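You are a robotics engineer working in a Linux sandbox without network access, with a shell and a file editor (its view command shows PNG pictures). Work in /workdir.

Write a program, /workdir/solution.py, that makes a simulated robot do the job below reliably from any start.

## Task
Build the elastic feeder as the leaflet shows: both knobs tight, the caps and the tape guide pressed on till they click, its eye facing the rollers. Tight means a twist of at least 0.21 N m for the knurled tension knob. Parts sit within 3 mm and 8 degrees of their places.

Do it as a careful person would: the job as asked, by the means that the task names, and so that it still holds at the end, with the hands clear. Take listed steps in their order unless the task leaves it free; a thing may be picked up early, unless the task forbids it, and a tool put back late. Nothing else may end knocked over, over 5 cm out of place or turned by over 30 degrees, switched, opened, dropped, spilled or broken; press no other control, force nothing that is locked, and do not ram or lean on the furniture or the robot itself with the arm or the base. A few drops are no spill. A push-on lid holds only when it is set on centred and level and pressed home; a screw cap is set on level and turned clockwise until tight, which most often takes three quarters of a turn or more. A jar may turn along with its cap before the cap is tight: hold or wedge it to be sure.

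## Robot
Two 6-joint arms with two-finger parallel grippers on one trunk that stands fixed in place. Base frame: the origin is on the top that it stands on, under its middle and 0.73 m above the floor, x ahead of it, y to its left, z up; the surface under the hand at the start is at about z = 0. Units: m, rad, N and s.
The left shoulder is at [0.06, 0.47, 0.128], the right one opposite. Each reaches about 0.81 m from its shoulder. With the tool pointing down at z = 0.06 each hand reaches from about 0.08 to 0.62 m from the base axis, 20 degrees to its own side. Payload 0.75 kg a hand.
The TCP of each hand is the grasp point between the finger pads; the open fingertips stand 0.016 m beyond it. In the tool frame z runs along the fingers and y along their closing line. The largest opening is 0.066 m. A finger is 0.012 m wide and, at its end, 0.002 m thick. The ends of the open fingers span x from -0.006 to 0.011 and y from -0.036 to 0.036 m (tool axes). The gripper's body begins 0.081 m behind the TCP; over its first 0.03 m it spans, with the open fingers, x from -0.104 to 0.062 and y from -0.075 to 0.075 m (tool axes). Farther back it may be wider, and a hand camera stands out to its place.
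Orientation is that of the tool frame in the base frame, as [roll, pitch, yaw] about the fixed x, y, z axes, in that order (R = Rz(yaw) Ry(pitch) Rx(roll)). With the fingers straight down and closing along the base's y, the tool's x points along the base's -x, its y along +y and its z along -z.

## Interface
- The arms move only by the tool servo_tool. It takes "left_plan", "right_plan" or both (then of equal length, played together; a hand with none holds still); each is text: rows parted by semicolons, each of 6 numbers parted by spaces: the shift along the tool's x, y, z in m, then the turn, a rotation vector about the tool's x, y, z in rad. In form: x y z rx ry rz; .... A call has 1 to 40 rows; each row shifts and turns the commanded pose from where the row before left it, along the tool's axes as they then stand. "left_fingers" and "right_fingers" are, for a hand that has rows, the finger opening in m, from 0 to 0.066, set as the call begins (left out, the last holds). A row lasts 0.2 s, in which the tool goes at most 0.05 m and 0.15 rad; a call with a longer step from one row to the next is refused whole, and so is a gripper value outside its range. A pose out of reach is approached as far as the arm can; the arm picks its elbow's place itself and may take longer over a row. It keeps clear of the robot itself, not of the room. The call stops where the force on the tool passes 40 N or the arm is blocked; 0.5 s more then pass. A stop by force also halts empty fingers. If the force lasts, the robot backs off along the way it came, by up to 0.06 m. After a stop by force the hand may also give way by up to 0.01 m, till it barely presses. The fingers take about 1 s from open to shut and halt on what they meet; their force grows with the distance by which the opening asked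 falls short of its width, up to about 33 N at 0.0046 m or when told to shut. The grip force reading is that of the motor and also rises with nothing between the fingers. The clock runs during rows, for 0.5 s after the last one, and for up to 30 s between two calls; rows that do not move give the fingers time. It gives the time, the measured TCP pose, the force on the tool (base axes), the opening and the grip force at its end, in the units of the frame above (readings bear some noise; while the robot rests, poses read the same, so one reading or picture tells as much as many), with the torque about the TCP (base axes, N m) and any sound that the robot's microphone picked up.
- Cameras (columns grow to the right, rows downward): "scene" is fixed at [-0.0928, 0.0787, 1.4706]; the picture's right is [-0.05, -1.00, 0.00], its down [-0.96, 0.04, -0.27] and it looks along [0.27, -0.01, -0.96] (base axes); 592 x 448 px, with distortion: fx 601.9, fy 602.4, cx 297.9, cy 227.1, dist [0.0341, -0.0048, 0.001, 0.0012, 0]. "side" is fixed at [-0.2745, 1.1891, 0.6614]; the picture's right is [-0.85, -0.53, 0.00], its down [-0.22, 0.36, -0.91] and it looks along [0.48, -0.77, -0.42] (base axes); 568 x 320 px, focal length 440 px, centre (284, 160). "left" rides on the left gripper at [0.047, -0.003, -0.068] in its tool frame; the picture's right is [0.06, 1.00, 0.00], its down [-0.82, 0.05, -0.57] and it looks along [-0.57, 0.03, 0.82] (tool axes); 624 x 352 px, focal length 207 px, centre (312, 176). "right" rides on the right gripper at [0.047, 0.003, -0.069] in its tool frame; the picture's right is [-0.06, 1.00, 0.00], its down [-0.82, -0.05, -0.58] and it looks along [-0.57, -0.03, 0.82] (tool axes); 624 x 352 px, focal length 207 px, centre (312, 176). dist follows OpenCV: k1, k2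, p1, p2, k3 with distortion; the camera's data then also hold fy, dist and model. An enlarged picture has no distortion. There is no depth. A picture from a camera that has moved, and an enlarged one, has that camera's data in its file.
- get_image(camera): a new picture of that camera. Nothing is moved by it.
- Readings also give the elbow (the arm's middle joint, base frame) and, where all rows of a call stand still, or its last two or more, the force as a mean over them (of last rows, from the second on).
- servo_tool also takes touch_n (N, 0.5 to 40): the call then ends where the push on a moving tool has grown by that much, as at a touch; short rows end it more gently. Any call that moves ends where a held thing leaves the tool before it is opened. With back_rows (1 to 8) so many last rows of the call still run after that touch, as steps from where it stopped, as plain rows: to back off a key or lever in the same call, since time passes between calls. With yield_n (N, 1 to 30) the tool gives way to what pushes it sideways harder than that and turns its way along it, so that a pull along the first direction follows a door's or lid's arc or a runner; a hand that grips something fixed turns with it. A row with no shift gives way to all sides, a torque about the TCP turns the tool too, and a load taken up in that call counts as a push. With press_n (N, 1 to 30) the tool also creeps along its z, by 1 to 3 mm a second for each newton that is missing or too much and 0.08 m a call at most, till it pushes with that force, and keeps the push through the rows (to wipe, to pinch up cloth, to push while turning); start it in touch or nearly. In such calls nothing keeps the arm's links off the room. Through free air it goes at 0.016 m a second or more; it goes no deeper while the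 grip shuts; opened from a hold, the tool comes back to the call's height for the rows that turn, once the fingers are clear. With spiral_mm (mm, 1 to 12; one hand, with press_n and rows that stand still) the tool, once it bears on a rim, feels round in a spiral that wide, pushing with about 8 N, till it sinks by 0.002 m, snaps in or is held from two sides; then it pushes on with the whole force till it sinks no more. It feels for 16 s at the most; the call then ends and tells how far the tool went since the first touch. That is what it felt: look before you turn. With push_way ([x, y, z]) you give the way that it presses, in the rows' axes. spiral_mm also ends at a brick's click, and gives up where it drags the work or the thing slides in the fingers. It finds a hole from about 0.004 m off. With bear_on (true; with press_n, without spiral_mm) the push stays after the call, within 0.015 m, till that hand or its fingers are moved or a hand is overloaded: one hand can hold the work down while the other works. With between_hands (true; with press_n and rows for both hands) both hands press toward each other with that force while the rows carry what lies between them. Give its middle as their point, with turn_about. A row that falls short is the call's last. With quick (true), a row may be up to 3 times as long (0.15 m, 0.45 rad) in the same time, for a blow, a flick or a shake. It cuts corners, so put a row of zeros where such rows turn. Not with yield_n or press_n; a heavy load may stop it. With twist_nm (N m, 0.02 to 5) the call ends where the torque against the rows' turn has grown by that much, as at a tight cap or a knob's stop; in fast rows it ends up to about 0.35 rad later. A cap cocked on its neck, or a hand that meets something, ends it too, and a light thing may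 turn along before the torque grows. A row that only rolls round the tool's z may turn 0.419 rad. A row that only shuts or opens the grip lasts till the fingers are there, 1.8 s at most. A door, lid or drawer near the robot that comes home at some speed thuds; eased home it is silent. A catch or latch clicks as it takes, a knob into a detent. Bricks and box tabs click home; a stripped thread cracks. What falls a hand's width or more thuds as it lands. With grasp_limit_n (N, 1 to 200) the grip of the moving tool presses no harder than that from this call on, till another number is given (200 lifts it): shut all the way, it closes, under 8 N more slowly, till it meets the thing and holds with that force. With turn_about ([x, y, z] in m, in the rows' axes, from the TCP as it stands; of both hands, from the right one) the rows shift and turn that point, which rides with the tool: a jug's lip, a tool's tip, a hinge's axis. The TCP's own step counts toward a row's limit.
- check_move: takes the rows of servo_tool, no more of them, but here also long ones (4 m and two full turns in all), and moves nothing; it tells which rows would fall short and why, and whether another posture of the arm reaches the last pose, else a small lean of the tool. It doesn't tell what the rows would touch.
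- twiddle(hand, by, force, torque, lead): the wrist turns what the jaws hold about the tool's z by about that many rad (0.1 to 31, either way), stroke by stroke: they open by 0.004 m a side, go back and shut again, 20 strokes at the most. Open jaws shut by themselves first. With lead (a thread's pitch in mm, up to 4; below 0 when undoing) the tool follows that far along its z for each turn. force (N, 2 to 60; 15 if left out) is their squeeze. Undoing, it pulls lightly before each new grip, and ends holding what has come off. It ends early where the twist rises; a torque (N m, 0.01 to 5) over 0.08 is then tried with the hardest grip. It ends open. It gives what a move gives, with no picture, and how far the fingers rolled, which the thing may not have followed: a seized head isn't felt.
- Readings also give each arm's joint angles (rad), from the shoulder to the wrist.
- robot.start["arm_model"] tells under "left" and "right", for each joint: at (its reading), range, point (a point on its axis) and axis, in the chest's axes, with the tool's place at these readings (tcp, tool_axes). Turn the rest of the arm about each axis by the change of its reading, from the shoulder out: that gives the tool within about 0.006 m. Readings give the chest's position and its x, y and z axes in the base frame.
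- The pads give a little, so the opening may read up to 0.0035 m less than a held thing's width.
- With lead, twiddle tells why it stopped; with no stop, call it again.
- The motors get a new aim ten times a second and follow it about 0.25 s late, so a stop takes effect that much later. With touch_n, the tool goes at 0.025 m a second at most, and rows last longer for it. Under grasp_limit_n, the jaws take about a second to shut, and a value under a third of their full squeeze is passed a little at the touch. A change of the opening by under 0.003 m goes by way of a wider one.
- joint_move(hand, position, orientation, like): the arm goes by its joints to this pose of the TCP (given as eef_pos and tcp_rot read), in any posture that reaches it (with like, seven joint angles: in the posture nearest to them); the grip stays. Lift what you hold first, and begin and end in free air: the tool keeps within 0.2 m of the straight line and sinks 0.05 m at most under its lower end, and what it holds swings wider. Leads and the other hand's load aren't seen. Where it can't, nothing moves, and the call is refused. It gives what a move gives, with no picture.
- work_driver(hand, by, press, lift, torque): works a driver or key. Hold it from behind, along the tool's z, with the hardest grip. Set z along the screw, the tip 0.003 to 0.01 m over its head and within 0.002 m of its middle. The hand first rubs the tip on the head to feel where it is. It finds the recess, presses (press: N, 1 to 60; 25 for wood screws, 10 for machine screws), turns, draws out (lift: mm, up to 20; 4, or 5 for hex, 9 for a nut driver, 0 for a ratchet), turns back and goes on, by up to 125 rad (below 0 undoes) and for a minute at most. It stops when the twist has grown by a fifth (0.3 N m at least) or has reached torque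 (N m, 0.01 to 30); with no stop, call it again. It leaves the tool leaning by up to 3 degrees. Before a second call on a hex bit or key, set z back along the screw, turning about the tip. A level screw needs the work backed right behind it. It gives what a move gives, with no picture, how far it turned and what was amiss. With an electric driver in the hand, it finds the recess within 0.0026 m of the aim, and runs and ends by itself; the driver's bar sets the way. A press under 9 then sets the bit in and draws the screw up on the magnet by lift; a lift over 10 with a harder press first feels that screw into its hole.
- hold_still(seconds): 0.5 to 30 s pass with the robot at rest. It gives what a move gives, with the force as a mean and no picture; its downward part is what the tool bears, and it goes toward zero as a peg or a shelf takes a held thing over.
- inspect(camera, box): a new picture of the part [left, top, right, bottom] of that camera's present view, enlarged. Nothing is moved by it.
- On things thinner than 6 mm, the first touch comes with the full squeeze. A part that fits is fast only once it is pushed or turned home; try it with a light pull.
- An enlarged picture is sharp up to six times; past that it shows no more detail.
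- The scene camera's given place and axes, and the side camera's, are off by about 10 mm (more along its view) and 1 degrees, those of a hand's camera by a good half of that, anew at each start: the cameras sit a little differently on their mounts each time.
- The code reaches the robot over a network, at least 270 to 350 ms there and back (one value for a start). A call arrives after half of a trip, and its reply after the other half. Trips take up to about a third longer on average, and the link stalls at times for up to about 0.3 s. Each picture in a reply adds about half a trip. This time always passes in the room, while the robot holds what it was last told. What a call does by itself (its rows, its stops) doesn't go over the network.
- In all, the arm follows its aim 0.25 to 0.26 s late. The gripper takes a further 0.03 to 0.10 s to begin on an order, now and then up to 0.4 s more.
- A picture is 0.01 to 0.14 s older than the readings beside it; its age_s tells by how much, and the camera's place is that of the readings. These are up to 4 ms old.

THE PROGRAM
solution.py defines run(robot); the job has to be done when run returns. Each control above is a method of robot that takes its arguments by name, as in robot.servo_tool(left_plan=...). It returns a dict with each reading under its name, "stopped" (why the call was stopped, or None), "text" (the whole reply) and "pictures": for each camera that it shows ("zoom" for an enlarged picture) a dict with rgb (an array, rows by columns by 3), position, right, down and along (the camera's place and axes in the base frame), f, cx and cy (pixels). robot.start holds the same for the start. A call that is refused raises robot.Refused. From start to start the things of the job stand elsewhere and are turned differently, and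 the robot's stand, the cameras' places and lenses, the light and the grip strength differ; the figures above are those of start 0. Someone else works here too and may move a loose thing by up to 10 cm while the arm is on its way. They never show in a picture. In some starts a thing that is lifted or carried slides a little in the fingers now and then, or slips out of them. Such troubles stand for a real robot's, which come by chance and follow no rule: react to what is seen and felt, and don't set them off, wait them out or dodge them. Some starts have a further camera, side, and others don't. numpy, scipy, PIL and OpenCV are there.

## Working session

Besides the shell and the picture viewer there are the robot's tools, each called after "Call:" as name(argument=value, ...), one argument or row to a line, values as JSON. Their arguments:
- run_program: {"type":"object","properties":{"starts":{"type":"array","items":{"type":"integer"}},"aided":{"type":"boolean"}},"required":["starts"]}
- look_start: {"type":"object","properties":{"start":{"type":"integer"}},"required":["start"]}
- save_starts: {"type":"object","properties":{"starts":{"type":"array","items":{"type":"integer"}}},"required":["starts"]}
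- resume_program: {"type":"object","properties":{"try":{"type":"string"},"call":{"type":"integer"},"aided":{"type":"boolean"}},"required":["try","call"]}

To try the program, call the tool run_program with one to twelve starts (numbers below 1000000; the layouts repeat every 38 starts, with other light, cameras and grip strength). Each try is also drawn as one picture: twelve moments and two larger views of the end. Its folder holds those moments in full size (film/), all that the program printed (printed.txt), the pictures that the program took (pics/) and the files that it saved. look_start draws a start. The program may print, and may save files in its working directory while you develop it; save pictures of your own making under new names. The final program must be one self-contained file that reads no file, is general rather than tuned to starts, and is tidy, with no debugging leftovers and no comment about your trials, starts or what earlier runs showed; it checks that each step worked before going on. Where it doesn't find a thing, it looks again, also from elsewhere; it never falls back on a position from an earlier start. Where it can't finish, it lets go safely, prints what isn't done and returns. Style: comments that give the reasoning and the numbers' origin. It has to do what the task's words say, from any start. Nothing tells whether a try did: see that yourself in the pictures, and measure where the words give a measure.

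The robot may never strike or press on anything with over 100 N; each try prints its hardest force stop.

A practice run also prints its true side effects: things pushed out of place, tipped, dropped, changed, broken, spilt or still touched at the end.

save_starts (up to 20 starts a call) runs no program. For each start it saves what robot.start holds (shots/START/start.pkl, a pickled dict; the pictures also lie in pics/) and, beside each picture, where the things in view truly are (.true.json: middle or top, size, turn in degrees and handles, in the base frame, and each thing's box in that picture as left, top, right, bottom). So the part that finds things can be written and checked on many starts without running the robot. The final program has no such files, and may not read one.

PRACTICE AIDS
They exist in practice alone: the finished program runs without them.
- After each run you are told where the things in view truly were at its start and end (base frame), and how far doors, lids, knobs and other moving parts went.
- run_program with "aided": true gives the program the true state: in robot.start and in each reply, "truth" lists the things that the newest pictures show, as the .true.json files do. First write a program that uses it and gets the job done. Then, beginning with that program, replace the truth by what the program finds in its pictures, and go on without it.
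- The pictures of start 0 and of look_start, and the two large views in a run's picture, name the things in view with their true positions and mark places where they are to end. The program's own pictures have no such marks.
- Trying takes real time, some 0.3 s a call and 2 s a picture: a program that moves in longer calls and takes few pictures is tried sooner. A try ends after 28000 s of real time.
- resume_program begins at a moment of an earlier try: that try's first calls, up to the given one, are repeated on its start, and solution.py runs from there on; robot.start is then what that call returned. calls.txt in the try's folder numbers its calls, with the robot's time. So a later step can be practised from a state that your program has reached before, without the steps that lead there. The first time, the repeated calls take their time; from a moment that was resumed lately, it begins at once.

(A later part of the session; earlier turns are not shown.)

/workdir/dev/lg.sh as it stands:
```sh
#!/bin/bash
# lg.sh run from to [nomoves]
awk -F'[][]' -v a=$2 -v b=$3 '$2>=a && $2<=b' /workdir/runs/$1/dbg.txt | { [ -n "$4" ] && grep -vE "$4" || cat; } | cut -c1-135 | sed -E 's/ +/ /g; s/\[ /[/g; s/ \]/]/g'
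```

```bash
cd /workdir; cat src/h_work.py | head -420
```

```text
# ---------------------------------------------------------------- doing the job

class Setback(Exception):
    """Something went wrong that a fresh attempt can mend."""


class Unfinished(Exception):
    """The job can't go on."""


# At this height the fingertips, and whatever they hold, are above the finished feeder.
CLEAR = 0.17
# The knobs' thread: its pitch, and more turning (rad) than its 39 rad of length can take.
PITCH, LONGEST_TURN = 1.25 * MM, 60


def is_tight(twists):
    """Whether these readings of a knob's twist, each good to 0.03 N m, show more than the 0.21 N m asked.

    Up to 0.06 N m of a reading is the wrist's friction. The aim is 0.35 N m, but weak fingers begin to slip there.
    """
    return len(twists) >= 3 and np.mean(sorted(twists)[-3:]) > (0.35 if len(twists) < 10 else 0.3)


def resting(arm, aside=False):
    """Where an idle hand waits: out of the other's way, or (aside) out of the scene camera's view as well."""
    sign = np.sign(SHOULDER[arm.side][1])
    return pointing_down((0.12, 0.76 * sign, 0.3), 1.36 * sign) if aside else pointing_down((0.33, 0.5 * sign, 0.3), 0)


class Job:
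    # Views of the base (back, height, yaw, tilt) that differ enough to tell the joints' offsets apart.
    VIEWS = [(0.1, 0.24, 0, 0), (0.1, 0.2, 1.3, 0), (0.1, 0.2, -1.3, 0), (0.02, 0.17, 0, 0.45), (0.2, 0.2, 0, 0.3)]
    # Spots (angle outward and distance from a shoulder) whose views together cover all that the arm can reach.
    SPOTS = [(0.3, 0.34), (0.2, 0.56), (-0.3, 0.56), (-0.5, 0.3), (-0.75, 0.56), (-1.2, 0.45)]

    def __init__(self, robot):
        self.calibration = Calibration()
        self.arms = [Arm(robot, side, self.calibration) for side in SHOULDER]
        self.overview, self.table = Overview(robot), Table(self.calibration)
        self.base_lost = False
        self.hint = None  # where a part that has gone missing was last known to be
        self.done = []

    # ------------------------------------------------------------ moving

    def check(self, arm):
        if arm.load and arm.width < 1.5 * MM:
            raise Setback("the %s slipped out" % arm.load.kind)
        if arm.hitch or np.linalg.norm((arm.pose - arm.aimed_pose)[:3, 3]) > 0.02:
            arm.lost = True
            raise Setback("the %s arm was held up: %s" % (arm.side, arm.hitch or "it didn't arrive"))

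    def lift(self, arm):
        """Takes a hand straight up out of whatever it is among."""
        if arm.aimed_pose[2, 3] < CLEAR - 5 * MM:
            arm.rise(CLEAR - arm.aimed_pose[2, 3])
        if arm.lost:
            arm.jump(arm.aimed_pose)

    def travel(self, arm, goal, fingers=None):
        """Takes a hand over everything on the table to goal, after the other has made room."""
        other = self.arms[arm is self.arms[0]]
        if abs(other.pose[1, 3]) < 0.45 or other.pose[2, 3] < 0.25:
            self.move(other, resting(other))
        self.move(arm, goal, fingers)

    def move(self, arm, goal, fingers=None):
        if arm.lost:
            self.lift(arm)
        points = hand_points(arm.width, fingers or arm.width)
        if arm.load:
            points = np.vstack([points, apply(inverse(arm.grip), hull(arm.load.shape))])
        roomy, tight = (self.table.relief(margin, [arm.load]) for margin in (15 * MM, 2 * MM))
        arm.land(goal, route(arm, goal, points, roomy, tight), fingers)
        self.check(arm)

    def clear_view(self):
        for arm in self.arms:
            if np.linalg.norm((arm.pose - resting(arm, aside=True))[:3, 3]) > 0.08:
                self.travel(arm, resting(arm, aside=True))
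        return self.overview.look()

    def view_of(self, arm, point, back, height, yaw=0.0, tilt=0.0):
        """A tool pose whose camera looks at point from the shoulder's side, drawn in until it is free and in reach."""
        way, relief, points = heading(point - SHOULDER[arm.side]), self.table.relief(15 * MM), hand_points(0.066)
        for back in back + np.arange(0, 0.4, 0.02):
            pose = pointing_down((*(point - about_z(way)[:, 0] * back)[:2], height), way + yaw, tilt)
            if arm.reaches(pose) and relief.headroom(apply(pose, points)) > 0.015:
                return pose
        return None

    def sweep(self, near=None):
        """Pictures from the hands, with the area that each shows well; first those closest to near."""
        spots = [(arm, SHOULDER[arm.side] + about_z(angle * np.sign(SHOULDER[arm.side][1]))[:, 0] * reach)
                 for arm in self.arms for angle, reach in self.SPOTS]
        if near is not None:
            spots.sort(key=lambda spot: np.linalg.norm((spot[1] - near)[:2]))
        for arm, spot in spots:
            yield self.look_down(arm, spot), around(spot, 0.2)

    def look_down(self, arm, spot):
        pose = self.view_of(arm, spot, 0.1, 0.22)
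        self.travel(arm, resting(arm) if pose is None else pose, fingers=0.066)
        return arm.look()

    def nearest_arm(self, position):
        return min(self.arms, key=lambda arm: np.linalg.norm(position - SHOULDER[arm.side]))

    # ------------------------------------------------------------ getting to know the table

    def base_in(self, picture):
        """The base's pose in this picture's camera, the right way round, or None."""
        place = find_base(picture)
        spread = np.diag([0.02, 0.02, 0.03, 0.02, 0.02, 0.05]) ** 2
        fit = place is not None and fit_base(picture, inverse(picture.pose) @ on_table(*place), spread, 30)
        verdict = lettering(picture, fit[0]) if fit else 0
        #D dbg('base_in', place, verdict)
        if abs(verdict) < 0.08:
            return None
        return fit[0] if verdict > 0 else fit[0] @ frame(turn=about_z(np.pi))

    def locate_base(self):
        """Finds the base anew: in the scene picture, else with the hands."""
        for picture, _ in chain([(self.clear_view(), AREA)], self.sweep(np.array([0.25, 0, 0]))):
            pose = self.base_in(picture)
            if pose is not None:
                pose = picture.pose @ pose
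                return self.calibration.place_base([*pose[:2, 3], heading(pose[:, 0])], 0.02)
        raise Unfinished("the feeder base isn't to be found")

    def calibrate(self, arm):
        """Looks at the base from several sides until the arm's errors are known; returns the pictures."""
        for _ in range(3):
            pictures = []
            for view in self.VIEWS:
                pose = self.view_of(arm, self.calibration.base[:3, 3], *view)
                if pose is not None:
                    self.travel(arm, pose, fingers=0.066)
                    picture = arm.look()
                    if self.calibration.see_base(arm.side, arm.q, picture, 60 if len(pictures) < 3 else 14) is not None:
                        pictures.append((picture, arm.q))
            if len(pictures) >= len(self.VIEWS) - 1:
                for picture, q in pictures:
                    picture.pose = self.calibration.camera(arm.side, q)
                return [picture for picture, _ in pictures]
            self.locate_base()
        raise Unfinished("the %s hand can't make out the base" % arm.side)

    def prepare(self):
        for arm in self.arms:
            arm.jump(resting(arm))
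        self.locate_base()
        pictures = [picture for arm in self.arms for picture in self.calibrate(arm)]
        whole = self.clear_view()
        pose = self.base_in(whole)
        if pose is not None:
            correction = self.calibration.base @ inverse(pose) @ inverse(whole.pose)
            # A camera is a few centimetres and degrees off at most; more would mean that the base has moved.
            shift = np.linalg.norm((whole.pose @ pose - self.calibration.base)[:3, 3])
            if shift < 0.06 and np.linalg.norm(turn_of(correction)) < 6 * DEG:
                self.overview.correction, whole.pose = correction, correction @ whole.pose
        self.table.leaflet = find_leaflet(pictures + [whole])
        #D dbg('leaflet', None if self.table.leaflet is None else self.table.leaflet[:2, 3])
        for picture in self.overview.tiles(whole, places_in(AREA, 0.02)):
            self.table.absorb(picture)
        # Every part is also something to keep clear of, so all are sought before any is touched.
        for picture in pictures:
            if self.table.missing():
                self.table.absorb(picture, around(self.calibration.base[:3, 3], 0.25))
        if self.table.missing():
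            for picture, area in self.sweep():
                self.table.absorb(picture, area)
                if not self.table.missing():
                    break
        #D dbg('missing', self.table.missing())
        for part in self.table.loose:
            part.doubtful = False
        return True

    def search(self, found, near):
        """Looks again until found(): from above the place near, then everywhere, each time less strictly."""
        def looks():
            if near is not None:
                # A part may have been moved by 0.1 m, and one that is dropped can bounce about as far.
                picture = self.look_down(self.nearest_arm(near), near)
                yield from ((picture, around(near, 0.18), 0), (picture, around(near, 0.12), 0.45))
            for lenience in (0, 0.2, 0.45):
                whole = self.clear_view()
                for area in ([] if near is None else [around(near, 0.12)]) + [AREA]:
                    for picture in self.overview.tiles(whole, places_in(area, 0.02)):
                        yield picture, AREA, lenience
                yield from ((*look, lenience) for look in self.sweep(near))

        for look in looks():
            self.table.absorb(*look)
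            if found():
                return

    # ------------------------------------------------------------ close looks

    def see_loose(self, arm, part, slack):
        """A loose part's pose from an enlarged picture; a part that isn't there is struck off."""
        lean, position, least = part.lean, part.position, CRISP[part.kind]
        picture = arm.zoom_on(part.shape, part.pose @ attitude(part.shape, lean), slack + 4 * MM)
        score, pose, place = *fit_resting(picture, part.shape, part.pose, lean, slack), part.pose
        # Far from the base the calibration can be off in height by nearly a centimetre. A much better fit shows that.
        for other in [shifted(part.pose, UP * level * MM) for level in (-8, -4, 4, 8)] if score < least + 0.22 else []:
            fit = fit_resting(picture, part.shape, other, lean, slack)
            if fit[0] > max(score, 0.6):
                score, pose, place = *fit, other
        if part.doubtful or score < least:
            # Taken for upright, a fallen part seems to be up to 2 cm from where it is.
            picture, part.doubtful = arm.zoom_on(part.shape, part.pose, 0.03), False
            fits = [(*fit_resting(picture, part.shape, place @ frame(turn=about_z(yaw)), other, 0.02), other)
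                    for other in part.shape.leans for yaw in (ROUND[::2] if other == ON_SIDE else [0])]
            #D dbg('leans', part.kind, [round(max(f[0] for f in fits if f[2] == o), 2) for o in part.shape.leans], np.round([f[0] for f in fits if f[2] == ON_SIDE], 2)); KEEP.setdefault('exam', []).append((picture.n, part.kind, part.pose))
            # It is the lesser harm to turn an upright part over in vain.
            score, pose, part.lean = max(fits, key=lambda fit: fit[0] + 0.05 * (fit[2] == ON_HEAD))
        #D before = part.pose; note_fit('table', part, picture, pose @ attitude(part.shape, part.lean), score, 0)
        # Of so many ways to lie, one fits anything a little.
        if score < least + 0.12 * bool(part.lean):
            self.table.loose.remove(part)
            self.table.refuted.append(part)
            #D dbg('measure', part.kind, 'FAILED', round(score, 2))
            raise Setback("the %s isn't where it was seen" % part.kind)
        part.seen(picture, pose)
        #D dbg('measure', part.kind, ((part.pose - before)[:2, 3] / MM).round(1), 'yaw', round(heading(part.pose[:, 0]) / DEG), 'z', round((picture.pose @ pose)[2, 3] / MM, 1), round(score, 2))
        if part.lean != lean:
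            raise Setback("the %s isn't the way up that was thought" % part.kind)
        # What has been moved needs a fresh look from above, at what is now round it too.
        if np.linalg.norm(part.position - position) > slack + 5 * MM:
            raise Setback("the %s has moved" % part.kind)
        # The height as this camera sees it is the one that fits this hand.
        return frame((picture.pose @ pose)[:3, 3], part.pose[:3, :3])

    def see_load(self, arm):
        """Measures how the held part sits in the fingers, where it may have slid or tipped; False if it can't."""
        part, grip, best = arm.load, arm.grip, CRISP[arm.load.kind]
        # Shutting shifts a part between the fingers. After that it can only slide along the pads or turn between them.
        if part.crispness:
            near = [0.4 * MM, 0.4 * MM, 1 * MM, 0.008, 0.015, 0.01 * (part.kind == "bridge")]
        else:
            near = [1 * MM, 2 * MM, 0.6 * MM, 0.01, 0.015, 0.03 * (part.kind == "bridge")]
        far = [0.01, near[1], 0.01, near[3], 0.5, near[5]]
        usual = max(best + 0.12, 0.85 * part.crispness)
        for reach, sideways, lean, spread in ((2 * MM, 2 * MM, 3 * DEG, near), (9 * MM, 1 * MM, 33 * DEG, far)):
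            picture = arm.zoom_on(part.shape, arm.pose @ inverse(grip), reach + 3 * MM)
            tool = inverse(picture.pose) @ arm.pose
            steps = steps_of(span(reach, MM), span(sideways, MM), span(reach, MM), 0, span(lean, 3 * DEG), 0)
            pose, score = fit_shape(picture, part.shape, tool @ inverse(grip), steps, spread, grip @ frame((0, 0, 8 * MM)))
            #D note_fit('hand', part, picture, pose, score, 0); d = six_of(grip @ inverse(tool) @ pose); dbg('load', part.kind, ((inverse(tool) @ pose)[:3, 3] / MM).round(1), 'moved', (d[:3] / MM).round(1), (d[3:] / DEG).round(1), round(score, 2))
            if score > best:
                pose = turn_to_eye(picture, pose, 20 * DEG) if part.kind == "guide" else pose
                # Each look builds on the last, so the frame is made square again, or rounding errors would multiply.
                arm.grip = small(six_of(inverse(pose) @ tool))
                part.crispness, best = score, score + 0.03
            if score > usual:
                break
        return best > CRISP[part.kind]

    def see_base(self, arm):
        """The base's pose as this hand sees it now; what is left of the arm's errors is then the same for both."""
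        picture = arm.look()
        self.calibration.loosen_base(0.3 * MM)
        pose = self.calibration.see_base(arm.side, arm.q, picture, 14)
        if pose is None:
            self.base_lost = True
            raise Setback("the base isn't where it was")
        return self.calibration.camera(arm.side, arm.q) @ pose

    def see_on_pin(self, arm, part, base, highest):
        """A part's frame on the base if it shows on its pin with its foot no higher than that, else None."""
        step, lowest = part.step, part.step.seat[2, 3] - 3 * MM
        middle = base @ step.at((lowest + highest) / 2)
        picture = arm.zoom_on(part.shape, middle, (highest - lowest) / 3 + 4 * MM)
        # The pin holds it to within half a millimetre sideways.
        steps = steps_of(span(0.6 * MM, 0.6 * MM), span(0.6 * MM, 0.6 * MM), span((highest - lowest) / 2, 0.7 * MM), 0, 0, 0)
        pose, score = fit_shape(picture, part.shape, inverse(picture.pose) @ middle, steps,
                                [0.4 * MM, 0.4 * MM, 0.1, 0.005, 0.005, 0.005 * (part.kind == "bridge")])
        found = inverse(base) @ picture.pose @ (turn_to_eye(picture, pose, 90 * DEG) if part.kind == "guide" else pose)
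        #D note_fit('pin', part, picture, pose, score, 0, inverse(picture.pose) @ base @ step.seat); dbg('on pin', part.kind, ((found - step.seat)[:3, 3] / MM).round(1), 'yaw %.1f' % (heading(found[:, 0]) / DEG), round(score, 2))
        # What lies under a part has edges much like its own.
        if score < max(CRISP[part.kind], 0.39) or np.linalg.norm((found - step.seat)[:2, 3]) > 3 * MM:
            return None
        return frame(found[:3, 3], about_z(heading(found[:, 0])))

    # ------------------------------------------------------------ taking and putting down

    def grasp(self, arm, part, grip, pose, locate):
        """Lines the open fingers up just over a part, goes down and shuts them.

        locate() measures the part's pose anew; the last one is returned.
        """
        for _ in range(3):
            for _ in range(3):
                if not arm.settle(shifted(pose @ grip, UP * (rise_over(part) + 6 * MM)), 1.2 * MM):
                    break
                self.check(arm)
                pose = locate()
            arm.jump(arm.lower(pose @ grip))
            if 1.2 * MM < -arm.miss(pose @ grip)[2] < 6 * MM and not arm.hitch:
                arm.jump(arm.lower(shifted(arm.aimed_pose, UP * arm.miss(pose @ grip)[2])))
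            self.check(arm)
            # A little too high, the fingertips may be on the table; on a part they would be 6 mm too high at least.
            outward, sideways, up, _ = arm.miss(pose @ grip)
            if np.hypot(outward, sideways) < 2.5 * MM and abs(up) < 3.5 * MM:
                break
            arm.rise(rise_over(part) + 0.012)
        else:
            raise Setback("the fingers don't get down round the %s" % part.kind)
        # A click may come at any time from here on, even from the fingers' shutting.
        arm.sounds.clear()
        self.shut_on(arm, part)
        arm.load, arm.grip, part.crispness = part, inverse(pose) @ arm.pose, 0.0
        return pose

    def shut_on(self, arm, part):
        opening = arm.width
        arm.set_fingers(0)
        if not arm.holds(part):
            arm.set_fingers(opening)
            raise Setback("the fingers missed the %s" % part.kind)

    def pick(self, carry, winding):
        arm, part = carry.arm, carry.part
        planned = part.pose
        above = shifted(part.pose @ carry.grip, UP * max(rise_over(part) + 0.03, 0.065))
        self.travel(arm, above, opening_for(part, carry.source.gap))
        self.table.absorb(arm.look(), around(part.position, 0.1))
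        if part not in self.table.loose:
            raise Setback("the %s has gone" % part.kind)
        pose = self.see_loose(arm, part, 10 * MM)
        if part.winding != winding:
            raise Setback("this spool isn't the %s one" % winding)
        site = Surroundings(self.table, part).site(part.pose, carry.source.gap)
        turned = abs(turn_of(inverse(planned) @ part.pose)[2])
        if site.cost(arm, carry.grip) > carry.source.cost(arm, carry.grip) + 2.5 or turned > 0.3:
            raise Setback("things lie otherwise than planned")
        self.grasp(arm, part, carry.grip, pose, lambda: self.see_loose(arm, part, 4 * MM))
        self.table.loose.remove(part)
        # From here on the frame is the part's own, turned so that it ends square with its target's.
        arm.grip, part.lean = inverse(attitude(part.shape, part.lean)) @ frame(turn=about_z(carry.spin)) @ arm.grip, 0
        self.see_load(arm)

    def release(self, arm, gap):
        """Lets go. The push is taken off first, or the hand would lurch down as it opens."""
        part = arm.load
        arm.ease()
        arm.load = None
        arm.set_fingers(opening_for(part, gap))

    def put_down(self, arm, site, grip):
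        """Puts the held part down at a site, with the hand as the grip that was planned for there has it."""
        part, place, tool = arm.load, site.pose[:3, 3], site.pose @ grip
        # Something may have been moved there. The view is from the side, since the load hides what is under it.
        view = self.view_of(arm, place, 0.12, 0.2, yaw=np.copysign(1.3, -arm.aim[5]))
        if view is not None:
            self.travel(arm, view)
            self.table.absorb(arm.look(), around(place, 0.03))
            if self.table.relief(8 * MM, [part]).headroom(apply(site.pose, part.shape.foot)) < 0:
                raise Setback("the place for the %s is taken" % part.kind)
        self.travel(arm, shifted(tool, UP * 0.07))
        self.see_load(arm)
        # A part that has tipped in the fingers is levelled if there is room for that; else it rights itself on the table.
        if np.linalg.norm(turn_of(inverse(grip) @ arm.grip)) < 0.6 and np.isfinite(site.cost(arm, arm.grip)):
            tool = site.pose @ arm.grip
        tool = shifted(tool, -UP * apply(tool, np.vstack([TIPS, apply(inverse(arm.grip), hull(part.shape))]))[:, 2].min())
        arm.land(shifted(tool, UP * 0.012))
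        self.check(arm)
        arm.go(arm.lower(tool), step=4 * MM, rest=1)
        arm.push(3)
        if (arm.pose - tool)[2, 3] > 6 * MM:
            raise Setback("the %s didn't get down to the table" % part.kind)
        part.left_at(arm.pose @ inverse(arm.grip))
        self.release(arm, site.gap)
        self.table.loose.append(part)
        arm.rise(rise_over(part) + 0.02)

    def put_aside(self, arm):
        """Puts the held part down at whichever free place nearby suits the way that it is held."""
        part = arm.load
        self.table.assign(part, None)
        sites = Surroundings(self.table, part).free_sites([arm.pose[:3, 3], SHOULDER[arm.side]])
        options = [(site.cost(arm, grip) + surcharge, yaw, site, grip) for site in sites
                   for yaw in ([0, np.pi] if part.kind in ORIENTED else np.arange(0, 360, 20) * DEG)
                   for grip, surcharge in ((frame(turn=about_z(yaw)) @ arm.grip, 0),
                                           (grip_on(part, yaw + yaw_of(arm.grip), 0), 10))]
        cost, yaw, site, grip = min(options, key=lambda option: option[0], default=(np.inf, 0, None, None))
        if not np.isfinite(cost):
            raise Unfinished("there is no place to put the %s down" % part.kind)
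        arm.grip = frame(turn=about_z(yaw)) @ arm.grip
        self.put_down(arm, site, grip)

    # ------------------------------------------------------------ fitting a part

    def offset(self, arm, step):
        """Looks at the held part and the base: the base's pose, the part's worst miss sideways, and its height."""
        if not self.see_load(arm):
            raise Setback("the %s can't be made out in the hand" % step.kind)
        base = self.see_base(arm)
        pose, bores = inverse(base) @ arm.pose @ inverse(arm.grip), arm.load.shape.bores * [1, 1, 0]
        miss = np.linalg.norm((apply(pose, bores) - apply(step.seat, bores))[:, :2], axis=1).max()
        #D dbg('offset', ((pose - step.seat)[:2, 3] / MM).round(2), 'miss %.2f' % (miss / MM), 'over entry %.1f' % ((pose[2, 3] - step.entry) / MM), (turn_of(pose) / DEG).round(1))
        return base, miss, pose[2, 3]

    @staticmethod
    def felt_height(arm, base):
        return (inverse(base) @ arm.pose @ inverse(arm.grip))[2, 3]

    def line_up(self, arm, step, aside):
        """Brings the held part to 6 mm over its pin's tip, and aside; returns the base's pose, or None if it isn't in line."""
        # A bore is 0.5 mm wider in radius than its pin, and the bevels lead in as much again.
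        for within in np.array([0.6, 0.6, 0.6, 0.6, 0.8, 0.8, 1.0]) * MM:
            base = self.offset(arm, step)[0]
            seated = base @ step.at(step.rest) @ arm.grip
            room = self.table.relief(0, [arm.load]).headroom(apply(seated, hand_points(arm.width)))
            if not arm.reaches(seated) or room < -5 * MM:
```

```bash
cd /workdir; sed -n '420,900p' src/h_work.py
```

```text
            if not arm.reaches(seated) or room < -5 * MM:
                raise Setback("the %s sits too badly in the fingers" % step.kind)
            if not arm.settle(shifted(base @ step.at(step.entry + 6 * MM) @ arm.grip, aside), within):
                return base
            self.check(arm)
        return None

    def thread(self, arm, step):
        """Lines the held part up over its pin and lowers it onto the tip; returns the base's pose."""
        self.table.assign(arm.load, step)
        self.hint = apply(self.calibration.base, step.at(0)[:3, 3])
        self.travel(arm, self.calibration.base @ step.at(step.entry + 0.018) @ arm.grip)
        for push in (1.2, 2.4, -0.4):
            # A push on a bevel makes the arm give way sideways, so the aim lies against that by a newton or two.
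            # While it sinks, the hand also creeps on by 0.2 mm the way that the waist last turned.
            aside = -push * arm.give - about_z(arm.aim[0])[:, 1] * 0.2 * MM
            base = self.line_up(arm, step, aside)
            if base is None:
                continue
            # On the tip it would stay 6 mm short; the arm is soft enough for that to do no harm.
            arm.jump(arm.lower(shifted(base @ step.at(step.entry - 6 * MM) @ arm.grip, aside)))
            self.check(arm)
            blocked = self.felt_height(arm, base) > step.entry - 2 * MM
            #D dbg('entered', step.kind, '%.1f' % ((self.felt_height(arm, base) - step.entry) / MM), 'BLOCKED' if blocked else '')
            # A click in the pause for a picture would go unheard.
            if step.clicks and not blocked:
                return base
            base, miss, height = self.offset(arm, step)
            # A knob sinks only half as far as the others, so it has to be better in line to count as on.
            margin = (1.6 if step.kind == "knob" else 3) * MM
            if miss < margin and height < step.entry - margin:
                return base
            arm.rise(0.018)
            self.check(arm)
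        raise Setback("the %s won't go onto the pin" % step.kind)

    def pass_ledge(self, arm, step, base):
        """Takes the held part from a spindle's thread onto its shank; False if it stays caught on the ledge between."""
        def at(height, aside=0.0):
            return shifted(base @ step.at(LEDGE + height) @ arm.grip, aside)

        way = []
        for first in np.arange(7) * 1.2:
            arm.follow(arm.path_through([*way, arm.lower(at(-5 * MM))], 4 * MM), rest=1)
            #D dbg('ledge', step.kind, round(first / 1.2), '%.1f' % ((self.felt_height(arm, base) - LEDGE) / MM))
            if arm.hitch or self.felt_height(arm, base) < LEDGE - 2.5 * MM:
                return not arm.hitch
            # It only passes within 0.5 mm of the middle. So it is lifted off, and swept across the middle in a star
            # while it sinks slowly; each point is held for two rows, since the arm follows a row late.
            star = [at(height, about_z(first + 2.75 * k)[:, 0] * 2 * MM) for k, height in enumerate(np.linspace(1, -2.5, 7) * MM)]
            way = [at(2 * MM), *np.repeat(star, 2, axis=0)]
        return False

    def slide_down(self, arm, step, base):
        """Takes the held part down its pin; False if it sticks on the way."""
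        if step.rest < LEDGE - 5 * MM < self.felt_height(arm, base) and not self.pass_ledge(arm, step, base):
            return False
        height = (inverse(base) @ arm.aimed_pose @ inverse(arm.grip))[2, 3]
        # The arm pushes with 1 to 3 N for each mm that it aims too low, so short stages keep a jam harmless.
        for stage in np.linspace(height, min(height, step.rest), int(abs(height - step.rest) / 0.016) + 2)[1:]:
            arm.go(arm.lower(base @ step.at(stage) @ arm.grip), step=4 * MM, rest=1)
            if self.felt_height(arm, base) > stage + 9 * MM or arm.hitch:
                return False
        return True

    def press(self, arm, step, base):
        """Slides the held part down, pushes it home and lets go; returns the height at which it was felt to stop."""
        if self.slide_down(arm, step, base):
            # It takes about 9 N to click; at 23 N the fingers slide.
            for force in [12, 20] if step.clicks else [3]:
                if "snap" not in arm.sounds[-1:] and not arm.hitch:
                    arm.push(force)
        height = self.felt_height(arm, base)
        #D dbg('pressed', step.kind, 'height %.1f' % ((height - step.rest) / MM), arm.sounds)
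        self.release(arm, NARROW_GAP)
        return height

    def confirm(self, arm, part, felt):
        """Sees that a part just let go is home, and takes the hand off it."""
        step = part.step
        seen = self.see_on_pin(arm, part, self.see_base(arm), max(felt, step.rest) + 8 * MM)
        arm.rise(max(step.entry - step.rest, part.shape.top) + 0.01)
        # With the pin through it a part can't have gone elsewhere, even if the picture shows it poorly.
        # But a knob can, and the bridge may be on the wrong pins.
        if seen is None and step.kind in ("knob", "bridge") or (felt if seen is None else seen[2, 3]) > step.rest + 2.5 * MM:
            raise Setback("%s isn't down" % step)
        # What stays silent and down under two more full pushes has clicked unheard between two calls.
        part.presses_due = {"snap": 0, "pop": 2}[arm.sounds[-1]] if arm.sounds else part.presses_due - 1
        if step.clicks and part.presses_due > 0:
            raise Setback("%s hasn't clicked" % step)
        if seen is not None and step.kind == "guide" and abs(heading(seen[:, 0])) > 6 * DEG:
            raise Setback("the guide's eye doesn't face the rollers")

    def visit(self, arm, part, grip, gap):
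        """Brings the open hand over a part's pin; returns the base's pose and the part's frame on it."""
        step = part.step
        self.travel(arm, self.calibration.base @ step.at(step.entry + rise_over(part) + 0.012) @ grip, opening_for(part, gap))
        for _ in range(2):
            base = self.see_base(arm)
            seen = self.see_on_pin(arm, part, base, step.entry + 2 * MM)
            if seen is not None:
                return base, seen
            arm.land(shifted(arm.aimed_pose, UP * 0.02))
            self.check(arm)
        self.table.assign(part, None)
        raise Setback("the %s isn't on its pin" % part.kind)

    def retake(self, part):
        """Takes a fresh hold of a part that is on its pin but not known to be home; returns the arm and the base's pose."""
        site = Surroundings(self.table, part).pin_site(part.step)
        carry = Carry(self.arms, site, site)
        if not np.isfinite(carry.cost):
            raise Unfinished("no hand can get at %s" % part.step)
        base, seen = self.visit(carry.arm, part, carry.grip, NARROW_GAP)
        pose = self.grasp(carry.arm, part, carry.grip, base @ seen, lambda: self.see_base(carry.arm) @ seen)
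        return carry.arm, pose @ inverse(seen)

    # ------------------------------------------------------------ the knobs

    def stroke(self, arm, knob, tool, yaw, last, twists):
        """Turns the held knob from yaw toward last, or until it is tight; returns the yaw reached.

        tool(yaw) is the hand's pose. Twists that are felt are added to the list.
        """
        single_steps, most = 2, len(twists) + 12
        while yaw > last + 0.09 and not is_tight(twists) and len(twists) < most:
            # The twist grows by 0.7 N m per rad and fades at rest, so once it is felt it is read after every 0.08 rad.
            path = [arm.readings_at(tool(turn)) for turn in np.arange(yaw, last, -0.08)[1:36]]
            if single_steps:
                arm.follow(path[:1])
            else:
                arm.follow(path, twist_nm=0.14)
            yaw += wrap(yaw_of(arm.aimed_pose) - yaw_of(tool(yaw)))
            #D dbg('stroke', 'yaw %.2f' % yaw, 'twist %.3f' % arm.twist)
            if not arm.holds(knob):
                raise Setback("the fingers slid off the knob")
            if arm.twist > 0.13:
                twists.append(arm.twist)
            single_steps = 3 if arm.hitch or arm.twist > 0.13 else max(single_steps - 1, 0)
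        return yaw

    def tighten(self, knob):
        """Screws a knob down, stroke by stroke, until it is tight."""
        step, opening = knob.step, opening_for(knob, WIDE_GAP)
        plan = plan_strokes(self.table, self.arms, knob, self.calibration.base @ step.at(step.rest))
        if plan is None:
            raise Unfinished("no hand can turn %s" % step)
        arm, tilt, yaws = plan
        base, seen = self.visit(arm, knob, grip_on(knob, yaws[0], tilt), WIDE_GAP)
        height, turned, twists = min(seen[2, 3], step.rest), 0.0, []

        def tool(yaw, rise=0.0):
            # The knob is upright, however the base seems to lean.
            return frame(apply(base, step.at(height + rise)[:3, 3]), self.calibration.base[:3, :3]) @ grip_on(knob, yaw, tilt)

        while True:
            if turned > LONGEST_TURN or len(twists) > 60:
                raise Unfinished("%s doesn't get tight" % step)
            # The knob belongs on the axis that the wrist rolls round.
            for _ in range(4):
                base = self.see_base(arm)
                if not arm.settle(tool(yaws[0]), 0.9 * MM):
                    break
                self.check(arm)
            self.shut_on(arm, knob)
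            try:
                # Aiming a little low lets the hand follow the thread.
                yaw = self.stroke(arm, knob, lambda turn: tool(turn, -1.5 * MM), yaws[0], yaws[-1], twists)
            finally:
                arm.set_fingers(opening)
            turned += yaws[0] - yaw
            height = max(height - PITCH * (yaws[0] - yaw) / (2 * np.pi), step.seat[2, 3])
            #D dbg('turned %.2f' % turned, is_tight(twists), np.round(twists, 2))
            if is_tight(twists):
                break
            if arm.lost:
                self.travel(arm, tool(yaws[0], rise_over(knob) + 0.012))
            else:
                arm.land(tool(yaws[0]), [tool(turn, 4 * MM) for turn in yaws[yaws > yaw][::-3]])
                self.check(arm)
        seen = self.see_on_pin(arm, knob, self.see_base(arm), step.entry)
        arm.rise(rise_over(knob) + 0.02)
        if seen is not None and seen[2, 3] > step.seat[2, 3] + 3.5 * MM:
            raise Unfinished("%s is stiff before it is down" % step)

    # ------------------------------------------------------------ one step, with fresh attempts

    def fetch(self, step):
        """Picks up a part for this step; returns the arm, or None if it was only put within the other hand's reach."""
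        def candidates():
            return [part for part in self.table.loose if part.kind == step.kind and part.winding == step.winding]

        # A spool that was only seen from above, where its flange hides the winding, is looked at first.
        hints = [part.position for part in self.table.loose if step.winding and part.kind == step.kind and not part.winding]
        # A dropped part is sought at once, even if its twin would do, since it may lie in the way.
        if not candidates() or step.kind in self.table.missing():
            self.search(lambda: candidates() and step.kind not in self.table.missing(), (hints + [self.hint])[0])
        if not candidates():
            raise Unfinished("the %s isn't to be found" % step.kind)
        cost, carry, direct = min((plan_step(self.table, self.arms, part, step) for part in candidates()),
                                  key=lambda plan: plan[0] - 10 * plan[1].part.score)
        part, self.hint = carry.part, carry.part.position
        if not np.isfinite(cost):
            self.table.absorb(self.look_down(self.nearest_arm(part.position), part.position), around(part.position, 0.15))
            raise Setback("no hand can take the %s" % part.kind)
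        #D dbg('==', step, carry.arm.side, 'cost %.1f' % cost, 'direct' if direct else 'via %s' % carry.target.pose[:2, 3], part.position[:2].round(3), 'tilt %.2f' % np.arccos(-carry.grip[2, 2]), 'lean %.1f' % part.lean)
        self.pick(carry, step.winding)
        return carry.arm if direct else self.put_down(carry.arm, carry.target, carry.last_grip)

    def attempt(self, step):
        """One go at a step, from however far it has got; True once the step is done."""
        part = next((part for part in self.table.fitted if part.step is step), None)
        if part is None:
            arm = self.fetch(step)
            if arm is None:
                return False
            part, base = arm.load, self.thread(arm, step)
            self.confirm(arm, part, self.press(arm, step, base))
        elif step.kind != "knob":
            arm, base = self.retake(part)
            self.confirm(arm, part, self.press(arm, step, base))
        if step.kind == "knob":
            self.tighten(part)
        return True

    def recover(self):
        """Frees both hands. What is still held is put down; what was dropped is sought by the next attempt."""
        for arm in self.arms:
            self.lift(arm)
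            if arm.load:
                arm.set_fingers(0)
                if arm.width < 1.5 * MM:
                    part, arm.load, self.hint = arm.load, None, arm.pose[:3, 3] * [1, 1, 0]
                    # Only what slips out right over its pin can have fallen onto it.
                    if part.step and np.linalg.norm((apply(self.calibration.base, part.step.seat[:3, 3]) - self.hint)[:2]) > 0.03:
                        self.table.assign(part, None)
        for arm in self.arms:
            if arm.load:
                self.put_aside(arm)
        if self.base_lost:
            self.locate_base()
            self.calibrate(self.nearest_arm(self.calibration.base[:3, 3]))
            self.base_lost = False

    def insist(self, action, troubled=False):
        """Repeats an action, with the hands freed after each setback, until it reports success."""
        reason, self.hint, self.table.mishaps = "a part is put down and taken up again without end", None, []
        for _ in range(20):
            try:
                if troubled:
                    self.recover()
                troubled = False
                if action():
                    return
            except Setback as setback:
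                #D dbg('SETBACK', setback)
                troubled, reason = True, setback
                self.table.mishaps += [arm.pose for arm in self.arms if arm.pose[2, 3] < 0.2]
        raise Unfinished(reason)

    def build(self):
        self.insist(self.prepare)
        for step in STEPS:
            self.insist(lambda: self.attempt(step))
            self.done.append(step)
            #D note_step(self, step)

    def stand_clear(self):
        """Puts down whatever is held and takes both hands away."""
        self.base_lost = False
        self.insist(self.clear_view, troubled=True)


def run(robot):
    job = Job(robot)
    #D KEEP['job'] = job
    try:
        job.build()
        print("The feeder is built.")
    except (Unfinished, robot.Refused) as reason:
        undone = [str(step) for step in STEPS if step not in job.done]
        #D undone = undone[:1]; dbg('UNFINISHED', reason)
        print("Stopped because %s. Not done: %s." % (reason, "; ".join(undone)))
    try:
        job.stand_clear()
    except (Unfinished, robot.Refused) as reason:
        print("The hands aren't clear: %s." % reason)
```

```bash
cd /workdir/dev; ./lg.sh 033_start208 328 362; ./lg.sh 033_start208 985 1020
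```

```text
[328] . l 23 [271. 344. 98.] err [1.7 -0.4 1.6] F [1. -1. -2.] w 48.2 t [0. 1. -1. -1.] 
[329] . l 0 [273. 349. 86.] err [0.7 -0.4 2.1] F [-0. -0. 2.] w 48.2 t [0. 1. -1. -1.] 
[331] measure pad [-0.1 0.1] yaw 0 z -0.0 0.64
[332] . l 0 [267. 346. 43.] err [0.5 -1.1 0.2] F [1. -0. 2.] w 48.2 t [-0. -0. -2. -3.] 
[333] . l 0 [270. 350. 31.] err [0.6 -1.7 0.2] F [-0. 0. 1.] w 48.2 t [-0. -0. -2. -3.] 
[334] measure pad [-1. -1.] yaw 0 z -0.1 0.6
[335] . l 0 [264. 346. 40.] err [-0.9 0. -2.7] F [1. -1. -2.] w 48.2 t [-1. -0. -3. -4.] 
[336] . l 0 [268. 350. 31.] err [0. -1.3 -0.2] F [-0. -0. 2.] w 48.2 t [-1. -0. -3. -4.] 
[337] measure pad [1.2 1.] yaw 0 z -1.1 0.64
[338] . l 0 [265. 347. 39.] err [-1.3 0.8 -2.5] F [0. -1. -2.] w 48.2 t [-1. -0. -2. -3.] 
[339] . l 0 [269. 351. 30.] err [-0.2 -0.5 0.1] F [-0. -0. 1.] w 48.2 t [-1. -0. -2. -3.] 
[340] measure pad [0.2 0.1] yaw 0 z -1.4 0.65
[341] . l 0 [269. 352. 18.] err [-0.3 0.3 0.3] F [-1. -0. 4.] w 48.1 t [-1. -0. -3. -3.] 
[342] . l 5 [269. 352. 18.] err [-0.5 0.1 0.3] F [-6. 1. 17.] w 39.9 t [-1. -0. -3. -3.] stopped in row 1 (left hand): the force 
[343] . l 5 [269. 352. 18.] err [-0. -0.2 0.1] F [1. -2. 2.] w 47.8 t [-1. -0. -3. -3.] 
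[343] SETBACK the fingers missed the pad
[344] . l 11 [269. 352. 171.] err [0.1 0. 1.3] F [-0. 0. -2.] w 48.1 t [-1. -0. -3. -3.] 
[345] . l 0 [269. 352. 172.] err [-0.2 -0.2 1.8] F [2. -2. 1.] w 48.1 t [-1. -0. -3. -3.] 
[345] == the pad on the inner spindle left cost 1.8 direct [0.27 0.353] tilt 0.24 lean 0.0
[346] . l 47 [269. 354. 95.] err [1.4 5.5 -0.7] F [-2. 1. -1.] w 48.1 t [-1. -0. -3. -3.] 
[347] . l 47 [266. 349. 94.] err [-1.1 1. -2.] F [-0. 1. -3.] w 48.1 t [-1. -0. -3. -3.] 
[348] . l 0 [270. 354. 84.] err [-0.7 0. 0.1] F [-1. 0. 1.] w 48.1 t [-1. -0. -3. -3.] 
[350] measure pad [-0.2 -0.4] yaw 0 z -0.7 0.73
[351] . l 0 [267. 351. 43.] err [1.5 0.4 0.2] F [-0. 0. 2.] w 48.1 t [-0. 0. -3. -8.] 
[352] . l 0 [270. 356. 30.] err [1.1 -0. -0.3] F [1. -0. 2.] w 48.1 t [-0. 0. -3. -8.] 
[353] measure pad [-0.1 -0.7] yaw 0 z -1.6 0.7
[354] . l 0 [270. 355. 17.] err [1.3 0.1 0.1] F [-0. 1. 5.] w 48.1 t [-0. 0. -2. -8.] 
[355] . l 5 [269. 355. 17.] err [0.1 0.1 -0.1] F [-3. 4. 19.] w 30.8 t [-0. 0. -2. -8.] 
[356] load pad [3.3 0. 19.4] moved [0.1 0.2 -0.8] [0.1 -0.1 0.] 0.75
[357] . l 28 [433. 15. 163.] err [-0.1 -0.2 -0.9] F [0. 0. -3.] w 30.8 t [-0. 0. -2. -8.] 
[358] . l 0 [438. 19. 140.] err [-0. 0.2 -2.3] F [0. -1. 1.] w 30.8 t [-0. 0. -2. -8.] 
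[359] load pad [3.2 0.1 19.7] moved [0.1 0.1 -0.3] [0. -0.1 -0.] 0.72
[360] base left surprise 1.7 [424.4 0.8 -98.3] [0.5 0.4 0.4 0.1 -0. 0.1]
[360] offset [-0.23 -0.98] miss 1.01 over entry 13.0 [-0.2 0. -0.]
[361] . l 0 [435. 15. 149.] err [1.4 0.7 -2.] F [0. -0. -2.] w 30.8 t [0. 1. -0. -5.] 
[362] . l 0 [438. 18. 131.] err [0.2 -0.5 -0.1] F [1. -1. 1.] w 30.8 t [0. 1. -0. -5.] 
[985] . l 1 [435. 18. 113.] err [-0.3 -0. -0.2] F [5. -7. 2.] w 29.1 t [0. 1. 0. 0.] 
[985] stroke yaw 1.67 twist -0.053
[986] . l 1 [435. 18. 112.] err [-0.7 -0.1 -0.4] F [3. -4. 0.] w 29.1 t [0. 1. 0. 0.] 
[986] stroke yaw 1.59 twist 0.137
[987] . l 1 [435. 18. 113.] err [-0.3 0. 0.1] F [4. -4. 1.] w 29.1 t [0. 1. 0. 0.] 
[987] stroke yaw 1.51 twist 0.069
[988] . l 1 [435. 19. 112.] err [-0.2 0.3 -0.3] F [2. -4. 2.] w 29.1 t [0. 1. 0. 0.] 
[988] stroke yaw 1.43 twist -0.006
[989] . l 1 [435. 19. 113.] err [-0.2 0.4 -0.2] F [4. -6. 2.] w 29.1 t [0. 1. 0. 0.] 
[989] stroke yaw 1.35 twist -0.083
[990] . l 18 [441. 23. 112.] err [1.1 1.5 -1.] F [-7. 6. -0.] w 29.1 t [0. 1. 0. 0.] 
[990] stroke yaw -0.09 twist -0.066
[991] . l 5 [442. 22. 112.] err [2.5 0.4 -1.3] F [0. -0. 1.] w 45.7 t [0. 1. 0. 0.] 
[991] turned 36.80 False [0.14]
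[992] . l 23 [431. 14. 134.] err [0.6 0.5 -0.6] F [-2. 5. -0.] w 45.7 t [0. 1. 0. 0.] 
[993] . l 0 [436. 18. 114.] err [0.3 0.3 -0.6] F [0. -0. 1.] w 45.7 t [0. 1. 0. 0.] 
[994] base left surprise 0.5 [424.3 1.8 -98.3] [-0. 0.1 0.4 0. -0. -0.]
[995] . l 0 [431. 14. 134.] err [0.2 -0.5 -0.8] F [0. 0. -1.] w 45.7 t [0. -0. 1. 1.] 
[996] . l 0 [436. 18. 116.] err [0.3 -0.2 1.4] F [0. -1. 2.] w 45.7 t [0. -0. 1. 1.] 
[997] base left surprise 0.1 [424.3 1.7 -98.3] [0.1 0. 0.2 0. -0. -0.]
[998] . l 5 [436. 17. 114.] err [0.4 -0.3 -0.9] F [-2. 1. 3.] w 28.5 t [0. -0. -0. 1.] 
[999] . l 1 [436. 18. 114.] err [0.4 0. 0.8] F [3. -3. 3.] w 28.5 t [0. -0. -0. 1.] 
[999] stroke yaw 1.67 twist 0.037
[1000] . l 1 [436. 19. 113.] err [0.4 0.4 0.5] F [4. -5. 0.] w 28.5 t [0. -0. -0. 1.] 
[1000] stroke yaw 1.59 twist -0.029
[1001] . l 21 [437. 21. 113.] err [-2.1 0.2 0.6] F [-1. 1. 1.] w 28.1 t [0. -0. -0. 1.] stopped in row 12 (left hand): the tor
[1001] stroke yaw 0.69 twist -0.070
[1002] . l 1 [438. 22. 114.] err [0.5 0.8 0.8] F [1. -1. -5.] w 28.1 t [0. -0. -0. 1.] 
[1002] stroke yaw 0.61 twist 0.178
[1003] . l 1 [438. 22. 113.] err [0.6 1.5 0.3] F [-0. 1. -5.] w 28.4 t [0. -0. -0. 1.] 
[1003] stroke yaw 0.53 twist 0.189
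[1004] . l 1 [438. 23. 113.] err [0.3 1.5 -0.] F [-1. 2. -5.] w 28.4 t [0. -0. -0. 1.] 
[1004] stroke yaw 0.45 twist 0.250
[1005] . l 1 [438. 23. 113.] err [0. 1.5 0.1] F [-3. 4. -5.] w 28.4 t [0. -0. -0. 1.] 
[1005] stroke yaw 0.37 twist 0.277
[1006] . l 1 [439. 24. 113.] err [0.4 2.5 0.1] F [-3. 2. -5.] w 28.5 t [0. -0. -0. 1.] 
[1006] stroke yaw 0.29 twist 0.305
[1007] . l 1 [439. 24. 113.] err [0.6 3.1 0.4] F [-4. 3. -5.] w 28.2 t [0. -0. -0. 1.] 
[1007] stroke yaw 0.21 twist 0.245
[1008] . l 1 [440. 25. 113.] err [0.8 3.6 0.4] F [-6. 5. -4.] w 28.2 t [0. -0. -0. 1.] 
[1008] stroke yaw 0.13 twist 0.294
[1009] . l 1 [440. 25. 113.] err [0.8 3.9 0.1] F [-6. 6. -4.] w 28.7 t [0. -0. -0. 1.] 
[1009] stroke yaw 0.05 twist 0.319
[1010] . l 1 [441. 26. 113.] err [1.3 4.7 0.1] F [-4. 8. -4.] w 28.2 t [0. -0. -0. 1.] 
[1010] stroke yaw -0.03 twist 0.263
[1011] . l 5 [440. 23. 116.] err [0.4 1.4 2.8] F [-3. 3. -1.] w 46.2 t [0. -0. -0. 1.] 
[1011] turned 38.58 True [0.14 0.18 0.19 0.25 0.28 0.3 0.25 0.29 0.32 0.26]
[1012] base left surprise 1.0 [424.4 1.8 -98.3] [-0.4 0.4 -0.7 -0. 0.1 0.]
[1013] on pin knob [0.4 -0.1 -0.8] yaw 0.0 0.55
[1014] . l 3 [440. 24. 143.] err [0.6 3.1 -1.8] F [-3. 4. -2.] w 46.2 t [0. -0. -0. 1.] 
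[1014] DONE the knob on the inner spindle
[1015] . l 2 [439. 24. 173.] err [0.1 3.2 3.4] F [-5. 5. -2.] w 46.2 t [0. -0. -0. 1.] 
[1016] . l 0 [441. 22. 168.] err [1.8 1.1 -2.4] F [-5. 5. -3.] w 46.2 t [0. -0. -0. 1.] 
[1017] . l 57 [339. 726. 265.] err [213.9 -28.8 -52.7] F [2. 2. 2.] w 46.2 t [0. -0. -0. 1.] 
[1018] . l 57 [125. 755. 318.] err [0.1 -0.6 0.5] F [0. 1. -1.] w 46.2 t [0. -0. -0. 1.] 
[1019] . l 0 [120. 759. 302.] err [-0.1 -0.9 2.4] F [-1. 0. 2.] w 46.2 t [0. -0. -0. 1.] 
[1020] . r 18 [111. -758. 314.] err [-2.5 -0.4 -3.8] F [0. -0. -2.] w 37.6 t [1. -1. -3. 2.] 
```

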